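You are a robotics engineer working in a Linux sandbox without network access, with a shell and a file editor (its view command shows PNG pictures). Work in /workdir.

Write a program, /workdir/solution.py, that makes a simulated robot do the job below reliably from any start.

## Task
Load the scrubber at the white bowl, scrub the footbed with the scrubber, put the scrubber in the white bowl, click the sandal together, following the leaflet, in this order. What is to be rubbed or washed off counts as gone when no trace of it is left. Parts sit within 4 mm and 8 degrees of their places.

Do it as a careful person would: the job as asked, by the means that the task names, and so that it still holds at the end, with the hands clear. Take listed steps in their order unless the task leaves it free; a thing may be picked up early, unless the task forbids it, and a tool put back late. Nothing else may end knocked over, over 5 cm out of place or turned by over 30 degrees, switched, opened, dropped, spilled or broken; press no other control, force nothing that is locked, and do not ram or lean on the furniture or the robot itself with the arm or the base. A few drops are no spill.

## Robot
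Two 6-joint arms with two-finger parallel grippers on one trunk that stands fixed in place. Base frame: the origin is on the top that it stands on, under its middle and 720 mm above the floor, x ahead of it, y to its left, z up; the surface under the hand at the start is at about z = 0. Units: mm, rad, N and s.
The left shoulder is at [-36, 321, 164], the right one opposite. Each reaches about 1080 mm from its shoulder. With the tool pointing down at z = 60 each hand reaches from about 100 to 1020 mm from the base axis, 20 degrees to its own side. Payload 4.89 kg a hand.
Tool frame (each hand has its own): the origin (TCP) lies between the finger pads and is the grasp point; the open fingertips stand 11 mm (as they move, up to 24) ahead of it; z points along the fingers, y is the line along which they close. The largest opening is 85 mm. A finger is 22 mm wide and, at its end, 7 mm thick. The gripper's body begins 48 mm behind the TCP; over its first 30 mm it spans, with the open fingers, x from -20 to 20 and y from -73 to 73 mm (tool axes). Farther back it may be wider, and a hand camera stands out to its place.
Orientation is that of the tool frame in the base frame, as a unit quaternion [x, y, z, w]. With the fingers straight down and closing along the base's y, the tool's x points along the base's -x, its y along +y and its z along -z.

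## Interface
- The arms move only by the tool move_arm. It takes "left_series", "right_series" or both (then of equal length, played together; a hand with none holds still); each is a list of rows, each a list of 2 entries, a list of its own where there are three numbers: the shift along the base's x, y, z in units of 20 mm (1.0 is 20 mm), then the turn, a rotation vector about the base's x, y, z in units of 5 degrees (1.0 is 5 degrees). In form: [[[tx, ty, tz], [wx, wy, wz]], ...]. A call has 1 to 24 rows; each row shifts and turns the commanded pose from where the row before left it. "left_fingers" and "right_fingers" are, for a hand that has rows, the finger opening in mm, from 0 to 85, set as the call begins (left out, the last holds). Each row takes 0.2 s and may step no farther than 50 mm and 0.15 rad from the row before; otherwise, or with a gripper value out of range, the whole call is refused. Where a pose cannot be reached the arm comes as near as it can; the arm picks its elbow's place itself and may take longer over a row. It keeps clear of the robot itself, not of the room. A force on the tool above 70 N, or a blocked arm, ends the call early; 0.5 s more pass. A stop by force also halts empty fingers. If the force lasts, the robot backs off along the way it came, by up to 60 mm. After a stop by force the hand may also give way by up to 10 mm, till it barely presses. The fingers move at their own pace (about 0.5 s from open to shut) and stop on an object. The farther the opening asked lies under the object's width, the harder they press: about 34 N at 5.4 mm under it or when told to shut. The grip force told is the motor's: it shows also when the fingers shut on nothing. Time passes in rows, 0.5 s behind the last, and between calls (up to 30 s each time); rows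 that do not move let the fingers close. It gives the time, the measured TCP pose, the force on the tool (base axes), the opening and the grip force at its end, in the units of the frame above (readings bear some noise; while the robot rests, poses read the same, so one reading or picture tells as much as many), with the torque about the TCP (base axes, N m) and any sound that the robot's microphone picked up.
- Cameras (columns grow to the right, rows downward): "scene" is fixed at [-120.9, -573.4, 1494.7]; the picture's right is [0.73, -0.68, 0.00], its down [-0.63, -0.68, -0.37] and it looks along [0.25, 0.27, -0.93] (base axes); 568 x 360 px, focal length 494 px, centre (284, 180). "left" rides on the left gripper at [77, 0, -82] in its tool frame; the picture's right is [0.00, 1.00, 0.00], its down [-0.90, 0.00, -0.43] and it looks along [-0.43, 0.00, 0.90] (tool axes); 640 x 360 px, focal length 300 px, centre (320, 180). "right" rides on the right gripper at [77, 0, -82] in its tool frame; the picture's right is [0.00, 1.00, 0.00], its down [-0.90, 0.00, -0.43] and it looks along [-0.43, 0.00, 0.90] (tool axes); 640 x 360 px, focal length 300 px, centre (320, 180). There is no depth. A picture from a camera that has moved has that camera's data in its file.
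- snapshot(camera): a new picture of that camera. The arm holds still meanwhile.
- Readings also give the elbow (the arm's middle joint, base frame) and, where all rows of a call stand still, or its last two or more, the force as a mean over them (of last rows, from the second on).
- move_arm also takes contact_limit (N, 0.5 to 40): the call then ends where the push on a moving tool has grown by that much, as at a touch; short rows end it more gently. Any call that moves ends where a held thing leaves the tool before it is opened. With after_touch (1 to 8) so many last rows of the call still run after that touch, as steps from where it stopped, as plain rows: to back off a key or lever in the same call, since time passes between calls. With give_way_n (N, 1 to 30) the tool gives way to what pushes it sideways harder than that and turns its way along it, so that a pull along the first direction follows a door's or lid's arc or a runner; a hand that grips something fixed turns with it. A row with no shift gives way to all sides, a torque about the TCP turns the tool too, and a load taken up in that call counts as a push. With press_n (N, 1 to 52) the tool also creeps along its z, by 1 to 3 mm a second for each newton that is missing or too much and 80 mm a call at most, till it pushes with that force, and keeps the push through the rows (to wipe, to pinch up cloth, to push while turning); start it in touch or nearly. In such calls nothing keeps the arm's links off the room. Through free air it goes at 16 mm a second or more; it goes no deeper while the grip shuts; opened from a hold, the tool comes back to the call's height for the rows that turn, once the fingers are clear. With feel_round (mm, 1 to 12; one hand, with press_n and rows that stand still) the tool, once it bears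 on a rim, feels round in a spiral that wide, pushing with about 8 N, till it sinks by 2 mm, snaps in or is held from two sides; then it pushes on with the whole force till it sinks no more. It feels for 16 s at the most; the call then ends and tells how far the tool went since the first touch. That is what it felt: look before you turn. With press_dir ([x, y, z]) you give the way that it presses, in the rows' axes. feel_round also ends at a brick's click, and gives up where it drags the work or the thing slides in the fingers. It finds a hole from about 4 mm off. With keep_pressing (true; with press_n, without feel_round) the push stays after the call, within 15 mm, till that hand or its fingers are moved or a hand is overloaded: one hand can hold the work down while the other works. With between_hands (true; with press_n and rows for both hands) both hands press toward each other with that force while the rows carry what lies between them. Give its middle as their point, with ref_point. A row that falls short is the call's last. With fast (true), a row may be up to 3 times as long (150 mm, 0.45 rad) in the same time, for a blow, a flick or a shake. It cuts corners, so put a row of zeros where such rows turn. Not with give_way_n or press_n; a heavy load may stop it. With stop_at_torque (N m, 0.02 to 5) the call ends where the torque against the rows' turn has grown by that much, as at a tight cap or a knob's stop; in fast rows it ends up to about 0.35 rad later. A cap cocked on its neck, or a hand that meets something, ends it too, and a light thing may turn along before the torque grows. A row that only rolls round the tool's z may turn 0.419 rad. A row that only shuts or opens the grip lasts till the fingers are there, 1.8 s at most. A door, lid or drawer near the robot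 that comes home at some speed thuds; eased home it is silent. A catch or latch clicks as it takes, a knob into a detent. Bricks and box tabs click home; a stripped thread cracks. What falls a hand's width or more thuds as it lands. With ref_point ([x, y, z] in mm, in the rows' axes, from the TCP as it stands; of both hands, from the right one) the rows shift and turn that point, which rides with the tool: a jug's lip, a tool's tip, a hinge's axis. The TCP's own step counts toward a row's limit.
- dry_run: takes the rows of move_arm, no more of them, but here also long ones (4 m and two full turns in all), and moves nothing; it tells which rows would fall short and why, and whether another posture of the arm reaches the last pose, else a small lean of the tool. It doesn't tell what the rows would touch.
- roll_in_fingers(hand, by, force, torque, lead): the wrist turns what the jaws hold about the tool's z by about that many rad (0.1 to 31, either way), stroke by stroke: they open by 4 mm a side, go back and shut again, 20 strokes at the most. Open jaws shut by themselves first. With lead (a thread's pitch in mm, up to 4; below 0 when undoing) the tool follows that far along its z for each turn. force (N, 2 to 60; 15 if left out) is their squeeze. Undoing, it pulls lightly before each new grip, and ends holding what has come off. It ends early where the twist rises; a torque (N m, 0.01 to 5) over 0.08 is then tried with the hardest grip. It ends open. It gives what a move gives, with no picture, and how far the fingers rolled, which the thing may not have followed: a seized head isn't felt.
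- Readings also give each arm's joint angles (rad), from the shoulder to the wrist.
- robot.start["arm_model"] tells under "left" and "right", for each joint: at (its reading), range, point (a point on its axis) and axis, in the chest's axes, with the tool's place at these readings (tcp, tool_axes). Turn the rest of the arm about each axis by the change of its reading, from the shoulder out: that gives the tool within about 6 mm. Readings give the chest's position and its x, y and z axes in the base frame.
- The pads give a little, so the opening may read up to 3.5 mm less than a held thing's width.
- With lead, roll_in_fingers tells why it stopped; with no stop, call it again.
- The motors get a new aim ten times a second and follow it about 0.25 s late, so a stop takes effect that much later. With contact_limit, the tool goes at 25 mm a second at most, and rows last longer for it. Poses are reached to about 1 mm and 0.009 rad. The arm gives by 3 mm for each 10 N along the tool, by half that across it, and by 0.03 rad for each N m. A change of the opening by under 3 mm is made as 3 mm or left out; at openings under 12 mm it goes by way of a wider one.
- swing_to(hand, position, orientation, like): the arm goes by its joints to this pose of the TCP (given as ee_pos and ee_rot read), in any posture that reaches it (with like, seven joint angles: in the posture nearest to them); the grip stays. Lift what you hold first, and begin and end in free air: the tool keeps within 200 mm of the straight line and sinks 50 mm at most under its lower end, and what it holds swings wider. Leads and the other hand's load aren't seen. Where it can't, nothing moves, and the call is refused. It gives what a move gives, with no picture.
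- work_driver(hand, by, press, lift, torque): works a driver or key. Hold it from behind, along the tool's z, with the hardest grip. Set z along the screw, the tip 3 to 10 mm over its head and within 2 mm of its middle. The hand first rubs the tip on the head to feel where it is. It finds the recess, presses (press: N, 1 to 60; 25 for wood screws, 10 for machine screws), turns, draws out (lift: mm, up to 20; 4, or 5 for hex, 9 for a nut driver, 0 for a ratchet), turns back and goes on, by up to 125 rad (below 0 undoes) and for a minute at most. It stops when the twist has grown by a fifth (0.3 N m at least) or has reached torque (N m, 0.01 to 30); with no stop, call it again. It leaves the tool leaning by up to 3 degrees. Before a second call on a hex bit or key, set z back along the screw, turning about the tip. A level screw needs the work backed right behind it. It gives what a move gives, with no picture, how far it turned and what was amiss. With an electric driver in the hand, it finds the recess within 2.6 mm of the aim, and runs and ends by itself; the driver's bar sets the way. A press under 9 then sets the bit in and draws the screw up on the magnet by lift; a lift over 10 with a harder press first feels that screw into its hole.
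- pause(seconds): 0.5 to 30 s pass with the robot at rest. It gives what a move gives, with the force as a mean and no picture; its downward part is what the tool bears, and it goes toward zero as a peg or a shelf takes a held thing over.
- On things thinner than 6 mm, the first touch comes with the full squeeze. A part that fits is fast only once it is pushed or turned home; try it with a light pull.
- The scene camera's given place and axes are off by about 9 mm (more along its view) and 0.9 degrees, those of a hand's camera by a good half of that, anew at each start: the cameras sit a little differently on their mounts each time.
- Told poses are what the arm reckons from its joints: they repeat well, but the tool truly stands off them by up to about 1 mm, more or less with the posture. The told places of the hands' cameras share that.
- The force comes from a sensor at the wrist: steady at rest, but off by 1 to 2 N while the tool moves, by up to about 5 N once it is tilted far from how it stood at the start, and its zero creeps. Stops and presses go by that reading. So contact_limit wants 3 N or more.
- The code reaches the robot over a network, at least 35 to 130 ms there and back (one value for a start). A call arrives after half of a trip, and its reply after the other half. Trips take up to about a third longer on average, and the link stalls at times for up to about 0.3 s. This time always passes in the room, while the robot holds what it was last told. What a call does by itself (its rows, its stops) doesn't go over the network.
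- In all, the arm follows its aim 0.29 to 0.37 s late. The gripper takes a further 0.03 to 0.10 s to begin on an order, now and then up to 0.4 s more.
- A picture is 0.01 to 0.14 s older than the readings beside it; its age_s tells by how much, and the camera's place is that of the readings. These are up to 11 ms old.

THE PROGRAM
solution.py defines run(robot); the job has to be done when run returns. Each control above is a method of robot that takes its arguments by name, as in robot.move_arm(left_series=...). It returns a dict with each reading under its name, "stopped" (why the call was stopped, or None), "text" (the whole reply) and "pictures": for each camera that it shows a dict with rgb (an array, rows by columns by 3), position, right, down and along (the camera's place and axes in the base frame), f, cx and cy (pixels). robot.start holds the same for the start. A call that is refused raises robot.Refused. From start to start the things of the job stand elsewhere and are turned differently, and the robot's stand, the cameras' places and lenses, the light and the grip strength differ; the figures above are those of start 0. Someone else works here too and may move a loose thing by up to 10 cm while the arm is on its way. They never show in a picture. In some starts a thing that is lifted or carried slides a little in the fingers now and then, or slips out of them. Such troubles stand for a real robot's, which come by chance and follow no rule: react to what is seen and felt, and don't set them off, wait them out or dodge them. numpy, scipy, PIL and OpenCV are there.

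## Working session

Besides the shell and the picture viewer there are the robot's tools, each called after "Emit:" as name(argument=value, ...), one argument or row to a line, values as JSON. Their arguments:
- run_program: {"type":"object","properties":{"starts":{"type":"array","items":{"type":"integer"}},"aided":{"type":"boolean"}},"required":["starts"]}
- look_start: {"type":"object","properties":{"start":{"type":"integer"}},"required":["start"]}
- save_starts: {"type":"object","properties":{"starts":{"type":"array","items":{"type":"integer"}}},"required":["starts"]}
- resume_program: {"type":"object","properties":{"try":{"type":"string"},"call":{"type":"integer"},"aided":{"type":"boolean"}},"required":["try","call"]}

Start 0 reads:
clock: 0.0
left_ee_pos: [380.6, -75.7, 382.4]
left_ee_rot: [0.0, 1.0, 0.0, 0.0]
left_contact_force: [0.0, 0.0, 0.0]
left_moment: [0.0, 0.0, 0.0]
left_grip_width: 85.3
left_gripper_force: 0.0
left_joint angles: [0.768, 0.202, 0.0, 1.255, 1.457, 1.571, 0.768]
left_elbow: [117.1, 355.9, 580.0]
right_ee_pos: [150.4, -793.6, 358.7]
right_ee_rot: [0.0, 1.0, 0.0, 0.0]
right_contact_force: [0.0, 0.0, 0.0]
right_moment: [0.0, 0.0, 0.0]
right_grip_width: 85.3
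right_gripper_force: 0.1
right_joint angles: [-1.689, -0.312, 0.0, 1.799, 1.489, 1.571, -1.689]
right_elbow: [82.1, -291.0, 568.0]
chest position: [0.0, 0.0, 164.0]
chest axes: [[1.0, -0.0002, 0.0], [0.0002, 1.0, 0.0], [0.0, 0.0, 1.0]]
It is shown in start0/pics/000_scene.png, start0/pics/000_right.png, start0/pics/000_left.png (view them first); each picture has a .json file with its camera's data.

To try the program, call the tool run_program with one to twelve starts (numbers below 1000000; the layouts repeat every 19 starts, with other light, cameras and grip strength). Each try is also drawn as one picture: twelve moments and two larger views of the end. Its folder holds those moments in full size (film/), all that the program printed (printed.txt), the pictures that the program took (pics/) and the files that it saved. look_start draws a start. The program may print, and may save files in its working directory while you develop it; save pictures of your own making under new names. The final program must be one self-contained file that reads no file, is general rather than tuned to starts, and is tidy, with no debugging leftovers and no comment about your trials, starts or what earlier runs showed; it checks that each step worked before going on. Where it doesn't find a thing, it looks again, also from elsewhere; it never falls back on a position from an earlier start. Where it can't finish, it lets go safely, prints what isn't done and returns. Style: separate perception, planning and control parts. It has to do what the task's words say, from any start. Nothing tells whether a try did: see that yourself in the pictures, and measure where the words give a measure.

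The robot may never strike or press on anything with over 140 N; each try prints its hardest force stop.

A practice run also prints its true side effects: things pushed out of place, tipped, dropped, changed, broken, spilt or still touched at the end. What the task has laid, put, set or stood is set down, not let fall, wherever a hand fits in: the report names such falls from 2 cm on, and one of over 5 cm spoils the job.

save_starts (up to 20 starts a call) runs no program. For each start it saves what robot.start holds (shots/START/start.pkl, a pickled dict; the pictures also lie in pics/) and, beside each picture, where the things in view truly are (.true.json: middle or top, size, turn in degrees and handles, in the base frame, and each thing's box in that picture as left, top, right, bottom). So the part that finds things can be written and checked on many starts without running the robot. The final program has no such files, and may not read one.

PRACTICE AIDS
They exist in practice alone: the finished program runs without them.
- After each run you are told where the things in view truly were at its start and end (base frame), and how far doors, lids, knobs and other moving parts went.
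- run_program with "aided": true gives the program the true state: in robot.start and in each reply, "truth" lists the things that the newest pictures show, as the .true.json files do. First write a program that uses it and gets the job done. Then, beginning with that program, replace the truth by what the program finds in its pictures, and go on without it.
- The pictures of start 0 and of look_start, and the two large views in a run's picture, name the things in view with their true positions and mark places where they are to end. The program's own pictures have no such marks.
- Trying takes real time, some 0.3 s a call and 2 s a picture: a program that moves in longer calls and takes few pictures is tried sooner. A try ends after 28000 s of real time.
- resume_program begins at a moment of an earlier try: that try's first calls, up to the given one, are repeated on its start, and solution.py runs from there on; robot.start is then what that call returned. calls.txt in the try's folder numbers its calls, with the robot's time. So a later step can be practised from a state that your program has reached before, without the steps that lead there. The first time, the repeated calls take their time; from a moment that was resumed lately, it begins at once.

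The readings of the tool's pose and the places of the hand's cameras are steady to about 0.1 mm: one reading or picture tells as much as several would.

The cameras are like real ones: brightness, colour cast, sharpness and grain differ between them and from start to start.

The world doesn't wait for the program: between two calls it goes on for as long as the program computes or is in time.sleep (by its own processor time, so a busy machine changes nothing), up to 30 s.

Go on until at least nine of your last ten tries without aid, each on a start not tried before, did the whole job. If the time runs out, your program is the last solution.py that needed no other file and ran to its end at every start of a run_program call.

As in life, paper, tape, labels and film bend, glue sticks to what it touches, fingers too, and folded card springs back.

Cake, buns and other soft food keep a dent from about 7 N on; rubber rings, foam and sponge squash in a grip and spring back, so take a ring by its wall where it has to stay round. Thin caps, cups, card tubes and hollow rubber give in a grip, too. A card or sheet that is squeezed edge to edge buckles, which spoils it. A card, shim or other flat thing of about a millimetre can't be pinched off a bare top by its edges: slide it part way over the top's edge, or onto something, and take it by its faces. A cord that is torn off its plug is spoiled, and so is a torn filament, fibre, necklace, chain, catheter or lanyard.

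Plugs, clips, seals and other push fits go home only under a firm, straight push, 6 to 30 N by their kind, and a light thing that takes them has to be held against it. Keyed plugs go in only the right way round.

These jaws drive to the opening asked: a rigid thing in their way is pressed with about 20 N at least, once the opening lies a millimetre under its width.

```bash
cd /workdir; ls -laR . | head -50; cat start0/pics/*.json; nproc; free -g; python3 -c "import cv2, scipy, numpy; print(cv2.__version__, scipy.__version__, numpy.__version__)"; python3 --version; pip list 2>/dev/null
```

```text
.:
total 16
drwxr-xr-x  4 agent agent 4096 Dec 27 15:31 .
drwxr-xr-x 22 root  root  4096 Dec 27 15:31 ..
drwxr-xr-x  2 agent agent 4096 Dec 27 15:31 pics
drwxr-xr-x  3 agent agent 4096 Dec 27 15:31 start0

./pics:
total 8
drwxr-xr-x 2 agent agent 4096 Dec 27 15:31 .
drwxr-xr-x 4 agent agent 4096 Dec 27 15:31 ..

./start0:
total 12
drwxr-xr-x 3 agent agent 4096 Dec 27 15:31 .
drwxr-xr-x 4 agent agent 4096 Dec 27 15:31 ..
drwxr-xr-x 2 agent agent 4096 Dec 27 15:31 pics

./start0/pics:
total 1036
drwxr-xr-x 2 agent agent   4096 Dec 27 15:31 .
drwxr-xr-x 3 agent agent   4096 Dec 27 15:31 ..
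-rw-r--r-- 1 agent agent    192 Jan  1  1970 000_left.json
-rw-r--r-- 1 agent agent 339221 Jan  1  1970 000_left.png
-rw-r--r-- 1 agent agent    194 Jan  1  1970 000_right.json
-rw-r--r-- 1 agent agent 321837 Jan  1  1970 000_right.png
-rw-r--r-- 1 agent agent    197 Jan  1  1970 000_scene.json
-rw-r--r-- 1 agent agent 375219 Jan  1  1970 000_scene.png
{"position": [303.9, -75.1, 464.5], "right": [0.0008, 1.0, -0.0014], "down": [0.903, -0.0001, 0.4296], "along": [0.4296, -0.0017, -0.903], "f": 300.1, "cx": 320.0, "cy": 180.0, "age_s": 0.038}{"position": [73.6, -792.7, 440.8], "right": [0.0014, 1.0, -0.0009], "down": [0.9028, -0.0009, 0.4301], "along": [0.4301, -0.0015, -0.9028], "f": 300.1, "cx": 320.0, "cy": 180.0, "age_s": 0.022}{"position": [-120.9, -573.4, 1494.7], "right": [0.7339, -0.6792, 0.0], "down": [-0.6311, -0.682, -0.3696], "along": [0.2511, 0.2713, -0.9292], "f": 494.5, "cx": 284.0, "cy": 180.0, "age_s": 0.056}2
               total        used        free      shared  buff/cache   available
Mem:               3           0           3           0           0           3
Swap:              0           0           0
4.12.0 1.16.1 2.3.5
Python 3.13.15
```

View /workdir/start0/pics/000_scene.png

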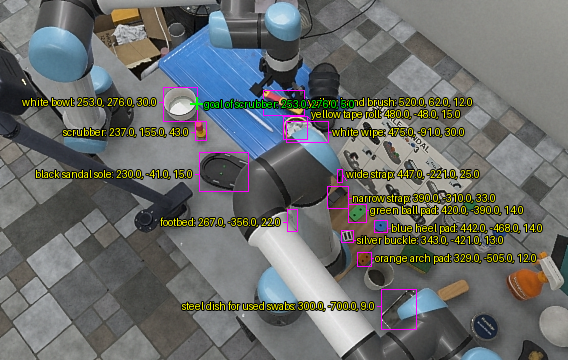

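View /workdir/start0/pics/000_right.png

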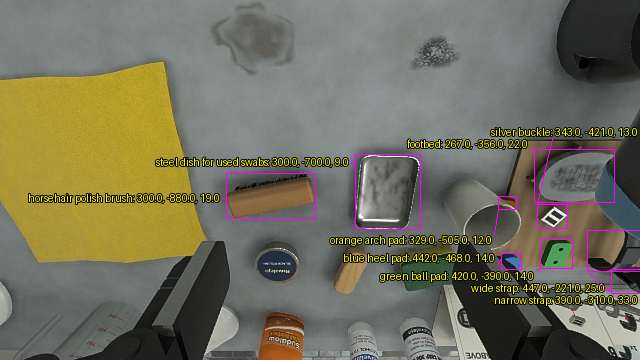

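View /workdir/start0/pics/000_left.png

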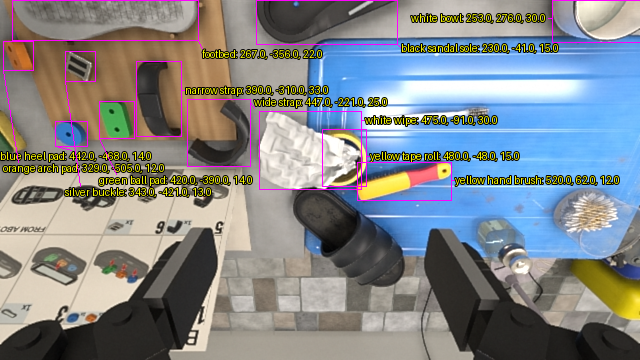

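Emit:
save_starts(
  starts=[0,1,2,3,4,5,6,7,8,9,10,11,12,13,14,15,16,17,18],
)

```text
shots/0: start.pkl, pics/000_scene.true.json, pics/000_right.true.json, pics/000_left.true.json
shots/1: start.pkl, pics/000_scene.true.json, pics/000_right.true.json, pics/000_left.true.json
shots/2: start.pkl, pics/000_scene.true.json, pics/000_right.true.json, pics/000_left.true.json
shots/3: start.pkl, pics/000_scene.true.json, pics/000_right.true.json, pics/000_left.true.json
shots/4: start.pkl, pics/000_scene.true.json, pics/000_right.true.json, pics/000_left.true.json
shots/5: start.pkl, pics/000_scene.true.json, pics/000_right.true.json, pics/000_left.true.json
shots/6: start.pkl, pics/000_scene.true.json, pics/000_right.true.json, pics/000_left.true.json
shots/7: start.pkl, pics/000_scene.true.json, pics/000_right.true.json, pics/000_left.true.json
shots/8: start.pkl, pics/000_scene.true.json, pics/000_right.true.json, pics/000_left.true.json
shots/9: start.pkl, pics/000_scene.true.json, pics/000_right.true.json, pics/000_left.true.json
shots/10: start.pkl, pics/000_scene.true.json, pics/000_right.true.json, pics/000_left.true.json
shots/11: start.pkl, pics/000_scene.true.json, pics/000_right.true.json, pics/000_left.true.json
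shots/12: start.pkl, pics/000_scene.true.json, pics/000_right.true.json, pics/000_left.true.json
shots/13: start.pkl, pics/000_scene.true.json, pics/000_right.true.json, pics/000_left.true.json
shots/14: start.pkl, pics/000_scene.true.json, pics/000_right.true.json, pics/000_left.true.json
shots/15: start.pkl, pics/000_scene.true.json, pics/000_right.true.json, pics/000_left.true.json
shots/16: start.pkl, pics/000_scene.true.json, pics/000_right.true.json, pics/000_left.true.json
shots/17: start.pkl, pics/000_scene.true.json, pics/000_right.true.json, pics/000_left.true.json
shots/18: start.pkl, pics/000_scene.true.json, pics/000_right.true.json, pics/000_left.true.json
```

```bash
cd /workdir; ls -R shots/0; for c in scene left right; do cat shots/0/pics/000_$c.true.json; echo; done; python3 -c "
import pickle
d=pickle.load(open('shots/0/start.pkl','rb'))
for k,v in d.items():
    if k=='pictures':
        for c,p in v.items(): print(c,{a:(b.shape if hasattr(b,'shape') else b) for a,b in p.items()})
    else: print(k,':',v)
"
```

```text
shots/0:
pics
start.pkl

shots/0/pics:
000_left.json
000_left.png
000_left.true.json
000_right.json
000_right.png
000_right.true.json
000_scene.json
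000_scene.png
000_scene.true.json
{"time_s": 0.0, "things": [{"name": "scrubber", "centre": [237.0, 155.0, 43.0], "size": [34.0, 34.0, 85.0], "yaw": -73.0, "tilt": 0, "foot_top_z": [0.0, 85.0], "box": [195, 121, 206, 140]}, {"name": "white bowl", "centre": [253.0, 276.0, 30.0], "size": [110.0, 108.0, 59.0], "yaw": -10.0, "tilt": 0, "foot_top_z": [0.0, 59.0], "box": [163, 87, 197, 121]}, {"name": "footbed", "centre": [267.0, -356.0, 22.0], "size": [235.0, 84.0, 11.0], "yaw": -90.0, "tilt": 0, "foot_top_z": [16.0, 27.0], "box": [287, 209, 297, 231]}, {"name": "bowl", "top": [253.0, 276.0, 5.0], "size": [63.0, 63.0], "yaw": -10.0}, {"name": "black sandal sole", "centre": [230.0, -41.0, 15.0], "size": [257.0, 116.0, 30.0], "yaw": 118.0, "tilt": 0, "foot_top_z": [0.0, 30.0], "box": [199, 152, 248, 191]}, {"name": "blue heel pad", "centre": [442.0, -468.0, 14.0], "size": [38.0, 36.0, 12.0], "yaw": -172.0, "tilt": 0, "foot_top_z": [8.0, 20.0], "box": [374, 220, 387, 232]}, {"name": "orange arch pad", "centre": [329.0, -505.0, 12.0], "size": [38.0, 30.0, 12.0], "yaw": -178.0, "tilt": 27, "foot_top_z": [0.0, 25.0], "box": [357, 252, 371, 266]}, {"name": "green ball pad", "centre": [420.0, -390.0, 14.0], "size": [34.0, 54.0, 12.0], "yaw": -90.0, "tilt": 0, "foot_top_z": [8.0, 20.0], "box": [348, 204, 366, 222]}, {"name": "wide strap", "centre": [447.0, -221.0, 25.0], "size": [42.0, 96.0, 68.0], "yaw": 37.0, "tilt": 98, "foot_top_z": [-1.0, 52.0], "box": [337, 169, 342, 182]}, {"name": "narrow strap", "centre": [390.0, -310.0, 33.0], "size": [28.0, 109.0, 49.0], "yaw": -90.0, "tilt": 0, "foot_top_z": [8.0, 57.0], "box": [327, 186, 348, 208]}, {"name": "silver buckle", "centre": [343.0, -421.0, 13.0], "size": [32.0, 30.0, 10.0], "yaw": 58.0, "tilt": 0, "foot_top_z": [8.0, 18.0], "box":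 [341, 230, 353, 242]}, {"name": "white wipe", "centre": [475.0, -91.0, 30.0], "corners": [[505.0, -38.0, 25.0], [465.0, -16.0, 28.0], [408.0, -155.0, 2.0], [522.0, -179.0, 0.0]], "top_z": 52.0, "own_corners": [[470.0, -13.0, 26.0], [408.0, -155.0, 2.0], [522.0, -179.0, 0.0], [494.0, -19.0, 24.0]], "lies_open": 0.58, "box": [286, 121, 328, 142]}, {"name": "horsehair polish brush", "centre": [300.0, -880.0, 19.0], "size": [135.0, 44.0, 37.0], "yaw": -78.0, "tilt": 0, "foot_top_z": [0.0, 37.0]}, {"name": "yellow tape roll", "centre": [480.0, -48.0, 15.0], "size": [88.0, 87.0, 30.0], "yaw": -50.0, "tilt": 0, "foot_top_z": [0.0, 30.0], "box": [283, 116, 307, 139]}, {"name": "steel dish for used swabs", "centre": [300.0, -700.0, 9.0], "size": [130.0, 90.0, 18.0], "yaw": -2.0, "tilt": 0, "foot_top_z": [0.0, 18.0], "box": [381, 289, 416, 329]}, {"name": "yellow hand brush", "centre": [520.0, 62.0, 12.0], "size": [155.0, 32.0, 24.0], "yaw": -73.0, "tilt": 0, "foot_top_z": [0.0, 24.0], "box": [263, 90, 304, 115]}]}
{"time_s": 0.0, "things": [{"name": "scrubber", "centre": [237.0, 155.0, 43.0], "size": [34.0, 34.0, 85.0], "yaw": -73.0, "tilt": 0, "foot_top_z": [0.0, 85.0]}, {"name": "white bowl", "centre": [253.0, 276.0, 30.0], "size": [110.0, 108.0, 59.0], "yaw": -10.0, "tilt": 0, "foot_top_z": [0.0, 59.0], "box": [552, 0, 640, 42]}, {"name": "footbed", "centre": [267.0, -356.0, 22.0], "size": [235.0, 84.0, 11.0], "yaw": -90.0, "tilt": 0, "foot_top_z": [16.0, 27.0], "box": [12, 0, 198, 40]}, {"name": "bowl", "top": [253.0, 276.0, 5.0], "size": [63.0, 63.0], "yaw": -10.0}, {"name": "black sandal sole", "centre": [230.0, -41.0, 15.0], "size": [257.0, 116.0, 30.0], "yaw": 118.0, "tilt": 0, "foot_top_z": [0.0, 30.0], "box": [256, 0, 397, 44]}, {"name": "blue heel pad", "centre": [442.0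, -468.0, 14.0], "size": [38.0, 36.0, 12.0], "yaw": -172.0, "tilt": 0, "foot_top_z": [8.0, 20.0], "box": [55, 121, 87, 146]}, {"name": "orange arch pad", "centre": [329.0, -505.0, 12.0], "size": [38.0, 30.0, 12.0], "yaw": -178.0, "tilt": 27, "foot_top_z": [0.0, 25.0], "box": [3, 41, 33, 70]}, {"name": "green ball pad", "centre": [420.0, -390.0, 14.0], "size": [34.0, 54.0, 12.0], "yaw": -90.0, "tilt": 0, "foot_top_z": [8.0, 20.0], "box": [99, 101, 134, 138]}, {"name": "wide strap", "centre": [447.0, -221.0, 25.0], "size": [42.0, 96.0, 68.0], "yaw": 37.0, "tilt": 98, "foot_top_z": [-1.0, 52.0], "box": [187, 99, 250, 166]}, {"name": "narrow strap", "centre": [390.0, -310.0, 33.0], "size": [28.0, 109.0, 49.0], "yaw": -90.0, "tilt": 0, "foot_top_z": [8.0, 57.0], "box": [136, 61, 181, 136]}, {"name": "silver buckle", "centre": [343.0, -421.0, 13.0], "size": [32.0, 30.0, 10.0], "yaw": 58.0, "tilt": 0, "foot_top_z": [8.0, 18.0], "box": [65, 51, 95, 81]}, {"name": "white wipe", "centre": [475.0, -91.0, 30.0], "corners": [[505.0, -38.0, 25.0], [465.0, -16.0, 28.0], [408.0, -155.0, 2.0], [522.0, -179.0, 0.0]], "top_z": 52.0, "own_corners": [[470.0, -13.0, 26.0], [408.0, -155.0, 2.0], [522.0, -179.0, 0.0], [494.0, -19.0, 24.0]], "lies_open": 0.58, "box": [259, 111, 361, 189]}, {"name": "horsehair polish brush", "centre": [300.0, -880.0, 19.0], "size": [135.0, 44.0, 37.0], "yaw": -78.0, "tilt": 0, "foot_top_z": [0.0, 37.0]}, {"name": "yellow tape roll", "centre": [480.0, -48.0, 15.0], "size": [88.0, 87.0, 30.0], "yaw": -50.0, "tilt": 0, "foot_top_z": [0.0, 30.0], "box": [322, 129, 366, 186]}, {"name": "steel dish for used swabs", "centre": [300.0, -700.0, 9.0], "size": [130.0, 90.0, 18.0], "yaw": -2.0, "tilt": 0, "foot_top_z": [0.0, 18.0]}, {"name": "yellow hand brush", "centre": [520.0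, 62.0, 12.0], "size": [155.0, 32.0, 24.0], "yaw": -73.0, "tilt": 0, "foot_top_z": [0.0, 24.0], "box": [357, 162, 451, 200]}]}
{"time_s": 0.0, "things": [{"name": "scrubber", "centre": [237.0, 155.0, 43.0], "size": [34.0, 34.0, 85.0], "yaw": -73.0, "tilt": 0, "foot_top_z": [0.0, 85.0]}, {"name": "white bowl", "centre": [253.0, 276.0, 30.0], "size": [110.0, 108.0, 59.0], "yaw": -10.0, "tilt": 0, "foot_top_z": [0.0, 59.0]}, {"name": "footbed", "centre": [267.0, -356.0, 22.0], "size": [235.0, 84.0, 11.0], "yaw": -90.0, "tilt": 0, "foot_top_z": [16.0, 27.0], "box": [534, 149, 614, 202]}, {"name": "bowl", "top": [253.0, 276.0, 5.0], "size": [63.0, 63.0], "yaw": -10.0}, {"name": "black sandal sole", "centre": [230.0, -41.0, 15.0], "size": [257.0, 116.0, 30.0], "yaw": 118.0, "tilt": 0, "foot_top_z": [0.0, 30.0]}, {"name": "blue heel pad", "centre": [442.0, -468.0, 14.0], "size": [38.0, 36.0, 12.0], "yaw": -172.0, "tilt": 0, "foot_top_z": [8.0, 20.0], "box": [501, 253, 521, 269]}, {"name": "orange arch pad", "centre": [329.0, -505.0, 12.0], "size": [38.0, 30.0, 12.0], "yaw": -178.0, "tilt": 27, "foot_top_z": [0.0, 25.0], "box": [498, 196, 516, 209]}, {"name": "green ball pad", "centre": [420.0, -390.0, 14.0], "size": [34.0, 54.0, 12.0], "yaw": -90.0, "tilt": 0, "foot_top_z": [8.0, 20.0], "box": [540, 239, 572, 268]}, {"name": "wide strap", "centre": [447.0, -221.0, 25.0], "size": [42.0, 96.0, 68.0], "yaw": 37.0, "tilt": 98, "foot_top_z": [-1.0, 52.0], "box": [611, 269, 640, 293]}, {"name": "narrow strap", "centre": [390.0, -310.0, 33.0], "size": [28.0, 109.0, 49.0], "yaw": -90.0, "tilt": 0, "foot_top_z": [8.0, 57.0], "box": [587, 230, 640, 271]}, {"name": "silver buckle", "centre": [343.0, -421.0, 13.0], "size": [32.0, 30.0, 10.0], "yaw": 58.0, "tilt": 0, "foot_top_z": [8.0, 18.0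], "box": [537, 204, 567, 228]}, {"name": "white wipe", "centre": [475.0, -91.0, 30.0], "corners": [[505.0, -38.0, 25.0], [465.0, -16.0, 28.0], [408.0, -155.0, 2.0], [522.0, -179.0, 0.0]], "top_z": 52.0, "own_corners": [[470.0, -13.0, 26.0], [408.0, -155.0, 2.0], [522.0, -179.0, 0.0], [494.0, -19.0, 24.0]], "lies_open": 0.58}, {"name": "horsehair polish brush", "centre": [300.0, -880.0, 19.0], "size": [135.0, 44.0, 37.0], "yaw": -78.0, "tilt": 0, "foot_top_z": [0.0, 37.0], "box": [226, 173, 315, 218]}, {"name": "yellow tape roll", "centre": [480.0, -48.0, 15.0], "size": [88.0, 87.0, 30.0], "yaw": -50.0, "tilt": 0, "foot_top_z": [0.0, 30.0]}, {"name": "steel dish for used swabs", "centre": [300.0, -700.0, 9.0], "size": [130.0, 90.0, 18.0], "yaw": -2.0, "tilt": 0, "foot_top_z": [0.0, 18.0], "box": [355, 154, 420, 229]}, {"name": "yellow hand brush", "centre": [520.0, 62.0, 12.0], "size": [155.0, 32.0, 24.0], "yaw": -73.0, "tilt": 0, "foot_top_z": [0.0, 24.0]}]}
stopped : None
text : clock: 0.0
left_ee_pos: [380.6, -75.7, 382.4]
left_ee_rot: [0.0, 1.0, 0.0, 0.0]
left_contact_force: [0.0, 0.0, 0.0]
left_moment: [0.0, 0.0, 0.0]
left_grip_width: 85.3
left_gripper_force: 0.0
left_joint angles: [0.768, 0.202, 0.0, 1.255, 1.457, 1.571, 0.768]
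left_elbow: [117.1, 355.9, 580.0]
right_ee_pos: [150.4, -793.6, 358.7]
right_ee_rot: [0.0, 1.0, 0.0, 0.0]
right_contact_force: [0.0, 0.0, 0.0]
right_moment: [0.0, 0.0, 0.0]
right_grip_width: 85.3
right_gripper_force: 0.1
right_joint angles: [-1.689, -0.312, 0.0, 1.799, 1.489, 1.571, -1.689]
right_elbow: [82.1, -291.0, 568.0]
chest position: [0.0, 0.0, 164.0]
chest axes: [[1.0, -0.0002, 0.0], [0.0002, 1.0, 0.0], [0.0, 0.0, 1.0]]
clock : 0.0
left_ee_pos : [380.6, -75.7, 382.4]
left_ee_rot : [0.0, 1.0, 0.0, 0.0]
left_contact_force : [0.0, 0.0, 0.0]
left_moment : [0.0, 0.0, 0.0]
left_grip_width : 85.3
left_gripper_force : 0.0
left_joint angles : [0.768, 0.202, 0.0, 1.255, 1.457, 1.571, 0.768]
left_elbow : [117.1, 355.9, 580.0]
right_ee_pos : [150.4, -793.6, 358.7]
right_ee_rot : [0.0, 1.0, 0.0, 0.0]
right_contact_force : [0.0, 0.0, 0.0]
right_moment : [0.0, 0.0, 0.0]
right_grip_width : 85.3
right_gripper_force : 0.1
right_joint angles : [-1.689, -0.312, 0.0, 1.799, 1.489, 1.571, -1.689]
right_elbow : [82.1, -291.0, 568.0]
chest position : [0.0, 0.0, 164.0]
chest axes : [[1.0, -0.0002, 0.0], [0.0002, 1.0, 0.0], [0.0, 0.0, 1.0]]
scene {'position': (3,), 'right': (3,), 'down': (3,), 'along': (3,), 'f': 494.5, 'cx': 284.0, 'cy': 180.0, 'age_s': 0.056, 'rgb': (360, 568, 3)}
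right {'position': (3,), 'right': (3,), 'down': (3,), 'along': (3,), 'f': 300.1, 'cx': 320.0, 'cy': 180.0, 'age_s': 0.022, 'rgb': (360, 640, 3)}
left {'position': (3,), 'right': (3,), 'down': (3,), 'along': (3,), 'f': 300.1, 'cx': 320.0, 'cy': 180.0, 'age_s': 0.038, 'rgb': (360, 640, 3)}
arm_model : {'left': {'at': [0.76725, 0.20263, 0.0, 1.25559, 1.45787, 1.57027, 0.7676], 'range': [[-2.96706, 2.96706], [-1.65806, 1.95477], [0.0, 0.0], [0.03491, 2.86234], [-1.15192, 4.76475], [-2.96706, 2.96706], [-3.05433, 3.05433]], 'point': [[60.0, 420.0, 0.0], [-35.8, 320.7, 0.0], [-35.8, 320.7, 0.0], [116.7, 355.6, 416.3], [397.1, 85.2, 460.4], [309.0, -6.2, 460.4], [380.9, -75.6, 360.4]], 'axis': [[0.0, 0.0, -1.0], [0.6941, 0.7199, 0.0], [0.0, 0.0, 0.0], [0.6941, 0.7199, 0.0], [-0.6941, -0.7199, 0.0], [0.7199, -0.6941, -0.0003], [0.0006, 0.0001, 1.0]], 'slides': [False, False, False, False, False, False, False], 'tcp': [380.8, -75.6, 218.3], 'tool_axes': [[-1.0, -0.0005, 0.0006], [-0.0005, 1.0, -0.0001], [-0.0006, -0.0001, -1.0]]}, 'right': {'at': [-1.68913, -0.31206, 0.0, 1.80013, 1.48789, 1.5708, -1.68896], 'range': [[-2.96706, 2.96706], [-1.65806, 1.95477], [0.0, 0.0], [0.03491, 2.86234], [-1.15192, 4.76475], [-2.96706, 2.96706], [-3.05433, 3.05433]], 'point': [[60.0, -420.0, 0.0], [197.0, -436.3, 0.0], [197.0, -436.3, 0.0], [82.3, -291.2, 404.5], [36.3, -679.1, 436.9], [162.4, -694.1, 436.9], [150.6, -793.4, 336.9]], 'axis': [[0.0, 0.0, 1.0], [0.993, -0.118, 0.0], [0.0, 0.0, 0.0], [0.993, -0.118, 0.0], [-0.993, 0.118, 0.0], [0.118, 0.993, 0.0001], [0.0, 0.0001, -1.0]], 'slides': [False, False, False, False, False, False, False], 'tcp': [150.6, -793.4, 194.9], 'tool_axes': [[-1.0, 0.0001, 0.0], [0.0001, 1.0, 0.0001], [0.0, 0.0001, -1.0]]}}
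```

```bash
cd /workdir; mkdir -p dev v; cat > dev/mont.py <<'E'
import sys,cv2,numpy as np
def mont(files,out,cols=2,scale=1.0):
    ims=[cv2.imread(f) if isinstance(f,str) else f for f in files]
    ims=[cv2.resize(i,None,fx=scale,fy=scale,interpolation=cv2.INTER_CUBIC if scale>1 else cv2.INTER_AREA) if scale!=1 else i for i in ims]
    h=max(i.shape[0] for i in ims); w=max(i.shape[1] for i in ims)
    rows=(len(ims)+cols-1)//cols
    M=np.zeros((rows*h,cols*w,3),np.uint8)
    for k,i in enumerate(ims):
        M[k//cols*h:k//cols*h+i.shape[0],k%cols*w:k%cols*w+i.shape[1]]=i
    cv2.imwrite(out,M)
if __name__=='__main__':
    mont(sys.argv[4:],sys.argv[1],int(sys.argv[2]),float(sys.argv[3]))
E
python3 dev/mont.py v/a.png 3 1 shots/{0..8}/pics/000_scene.png; python3 dev/mont.py v/b.png 3 1 shots/{9..18}/pics/000_scene.png
python3 - <<'E'
import json,pickle
for s in range(19):
    d=pickle.load(open(f'shots/{s}/start.pkl','rb'))
    T={}
    for c in ['scene','left','right']:
        for t in json.load(open(f'shots/{s}/pics/000_{c}.true.json'))['things']: T[t['name']]=t
    print(s,d['left_ee_pos'],d['right_ee_pos'],d['chest position'],d['pictures']['scene']['position'])
    for n,t in T.items():
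        if 'centre' in t: print('   ',n,[int(x) for x in t['centre']],[int(x) for x in t.get('size',[])],t.get('yaw'),t.get('tilt'),t.get('foot_top_z'))
    if s==4: break
E
```

```text
0 [380.6, -75.7, 382.4] [150.4, -793.6, 358.7] [0.0, 0.0, 164.0] [-120.9 -573.4 1494.7]
    scrubber [237, 155, 43] [34, 34, 85] -73.0 0 [0.0, 85.0]
    white bowl [253, 276, 30] [110, 108, 59] -10.0 0 [0.0, 59.0]
    footbed [267, -356, 22] [235, 84, 11] -90.0 0 [16.0, 27.0]
    black sandal sole [230, -41, 15] [257, 116, 30] 118.0 0 [0.0, 30.0]
    blue heel pad [442, -468, 14] [38, 36, 12] -172.0 0 [8.0, 20.0]
    orange arch pad [329, -505, 12] [38, 30, 12] -178.0 27 [0.0, 25.0]
    green ball pad [420, -390, 14] [34, 54, 12] -90.0 0 [8.0, 20.0]
    wide strap [447, -221, 25] [42, 96, 68] 37.0 98 [-1.0, 52.0]
    narrow strap [390, -310, 33] [28, 109, 49] -90.0 0 [8.0, 57.0]
    silver buckle [343, -421, 13] [32, 30, 10] 58.0 0 [8.0, 18.0]
    white wipe [475, -91, 30] [] None None None
    horsehair polish brush [300, -880, 19] [135, 44, 37] -78.0 0 [0.0, 37.0]
    yellow tape roll [480, -48, 15] [88, 87, 30] -50.0 0 [0.0, 30.0]
    steel dish for used swabs [300, -700, 9] [130, 90, 18] -2.0 0 [0.0, 18.0]
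    yellow hand brush [520, 62, 12] [155, 32, 24] -73.0 0 [0.0, 24.0]
1 [473.1, -38.8, 395.1] [159.2, -800.6, 414.7] [0.1, -0.1, 164.2] [ -533.9 -1063.3  1015. ]
    scrubber [245, 77, 43] [34, 34, 85] -86.0 0 [0.0, 85.0]
    white bowl [325, 222, 30] [110, 108, 59] -36.0 0 [0.0, 59.0]
    footbed [255, -406, 22] [235, 84, 11] -86.0 0 [16.0, 27.0]
    black sandal sole [239, -96, 15] [257, 116, 30] 89.0 0 [0.0, 30.0]
    blue heel pad [434, -541, 13] [38, 36, 12] 108.0 24 [-2.0, 28.0]
    orange arch pad [344, -513, 14] [38, 30, 12] -19.0 0 [8.0, 20.0]
    green ball pad [433, -423, 14] [34, 54, 12] -36.0 0 [8.0, 20.0]
    wide strap [415, -290, 29] [42, 96, 68] -49.0 90 [8.0, 50.0]
    narrow strap [375, -352, 33] [28, 109, 49] -86.0 0 [8.0, 57.0]
    silver buckle [342, -419, 13] [32, 30, 10] -86.0 0 [8.0, 18.0]
    white wipe [475, -141, 30] [] None None None
    yellow tape roll [480, -98, 15] [88, 87, 30] -50.0 0 [0.0, 30.0]
    yellow hand brush [520, 12, 12] [155, 32, 24] -73.0 0 [0.0, 24.0]
    pale blue toothbrush [415, 41, 7] [177, 12, 15] 95.0 0 [0.0, 15.0]
    steel pump dish [630, 192, 95] [] None None None
    black left sandal [642, -68, 40] [270, 108, 79] 45.0 0 [0.0, 79.0]
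2 [474.8, -2.9, 404.3] [294.5, -769.7, 382.9] [-0.1, 0.1, 164.0] [-544.5  557.5  992.6]
    white bowl [351, 257, 30] [110, 108, 59] -89.0 0 [0.0, 59.0]
    footbed [249, -358, 22] [235, 84, 11] -91.0 0 [16.0, 27.0]
    black sandal sole [269, -110, 15] [257, 116, 30] -4.0 0 [0.0, 30.0]
    blue heel pad [419, -454, 14] [38, 36, 12] -162.0 0 [8.0, 20.0]
    orange arch pad [417, -509, 12] [38, 30, 12] -3.0 26 [0.0, 24.0]
    green ball pad [401, -394, 14] [34, 54, 12] -91.0 0 [8.0, 20.0]
    wide strap [399, -256, 29] [42, 96, 68] -62.0 90 [8.0, 50.0]
    narrow strap [372, -314, 33] [28, 109, 49] -91.0 0 [8.0, 57.0]
    silver buckle [334, -378, 13] [32, 30, 10] -91.0 0 [8.0, 18.0]
    horsehair polish brush [300, -880, 19] [135, 44, 37] -78.0 0 [0.0, 37.0]
    white wipe [475, -91, 30] [] None None None
    steel dish for used swabs [300, -700, 9] [130, 90, 18] -2.0 0 [0.0, 18.0]
    stain remover spray trigger [620, -841, 180] [] None None None
    yellow tape roll [480, -48, 15] [88, 87, 30] -50.0 0 [0.0, 30.0]
    nail brush [450, -750, 17] [95, 36, 34] -20.0 0 [0.0, 34.0]
    cream brush cup [310, -570, 48] [76, 74, 95] -90.0 0 [0.0, 95.0]
3 [474.6, -7.4, 396.1] [432.7, -483.7, 353.7] [0.1, 0.0, 164.0] [   3.3 -797.6  825.7]
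    scrubber [237, 172, 43] [34, 34, 85] -71.0 0 [0.0, 85.0]
    footbed [267, -356, 22] [235, 84, 11] -90.0 0 [16.0, 27.0]
    black sandal sole [221, -54, 15] [257, 116, 30] -41.0 0 [0.0, 30.0]
    blue heel pad [422, -465, 14] [38, 36, 12] -90.0 0 [8.0, 20.0]
    orange arch pad [359, -503, 13] [38, 30, 12] -6.0 28 [0.0, 26.0]
    green ball pad [420, -390, 14] [34, 54, 12] -90.0 0 [8.0, 20.0]
    wide strap [390, -235, 42] [42, 96, 68] -90.0 0 [8.0, 77.0]
    narrow strap [390, -310, 33] [28, 109, 49] -90.0 0 [8.0, 57.0]
    silver buckle [355, -422, 13] [32, 30, 10] -49.0 0 [8.0, 18.0]
    green screw cap [620, -610, 165] [35, 35, 17] -90.0 0 [156.0, 173.0]
    sandal leaflet [590, -390, 120] [360, 178, 239] -90.0 0 [0.0, 239.0]
    cream brush cup [310, -570, 48] [76, 74, 95] -90.0 0 [0.0, 95.0]
    shoe soap bottle [620, -610, 85] [60, 58, 170] -90.0 0 [0.0, 170.0]
    sponge [450, -610, 16] [] None None None
    blue screw cap [630, -720, 145] [35, 35, 17] -90.0 0 [136.0, 153.0]
    white wipe [475, -91, 30] [] None None None
4 [386.1, -46.8, 361.1] [549.4, -578.8, 361.7] [-0.1, 0.0, 164.2] [ -482.  -1303.7  1267.3]
    scrubber [239, 168, 43] [34, 34, 85] -79.0 0 [0.0, 85.0]
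    white bowl [357, 308, 30] [110, 108, 59] 16.0 0 [0.0, 59.0]
    footbed [231, -344, 22] [235, 84, 11] -98.0 0 [16.0, 27.0]
    black sandal sole [222, -37, 15] [257, 116, 30] 79.0 0 [0.0, 30.0]
    blue heel pad [369, -475, 14] [38, 36, 12] -98.0 0 [8.0, 20.0]
    orange arch pad [300, -480, 14] [38, 30, 12] 32.0 0 [8.0, 20.0]
    green ball pad [378, -400, 14] [34, 54, 12] -98.0 0 [8.0, 20.0]
    wide strap [370, -243, 42] [42, 96, 68] -98.0 0 [8.0, 77.0]
    narrow strap [360, -317, 33] [28, 109, 49] -98.0 0 [8.0, 57.0]
    silver buckle [319, -403, 13] [32, 30, 10] 74.0 0 [8.0, 18.0]
    green screw cap [620, -610, 165] [35, 35, 17] -90.0 0 [156.0, 173.0]
    blue screw cap [630, -720, 145] [35, 35, 17] -90.0 0 [136.0, 153.0]
    shoe soap bottle [620, -610, 85] [60, 58, 170] -90.0 0 [0.0, 170.0]
    stain remover spray trigger [620, -841, 180] [] None None None
    alcohol refill bottle [630, -720, 75] [54, 53, 150] -90.0 0 [0.0, 150.0]
```

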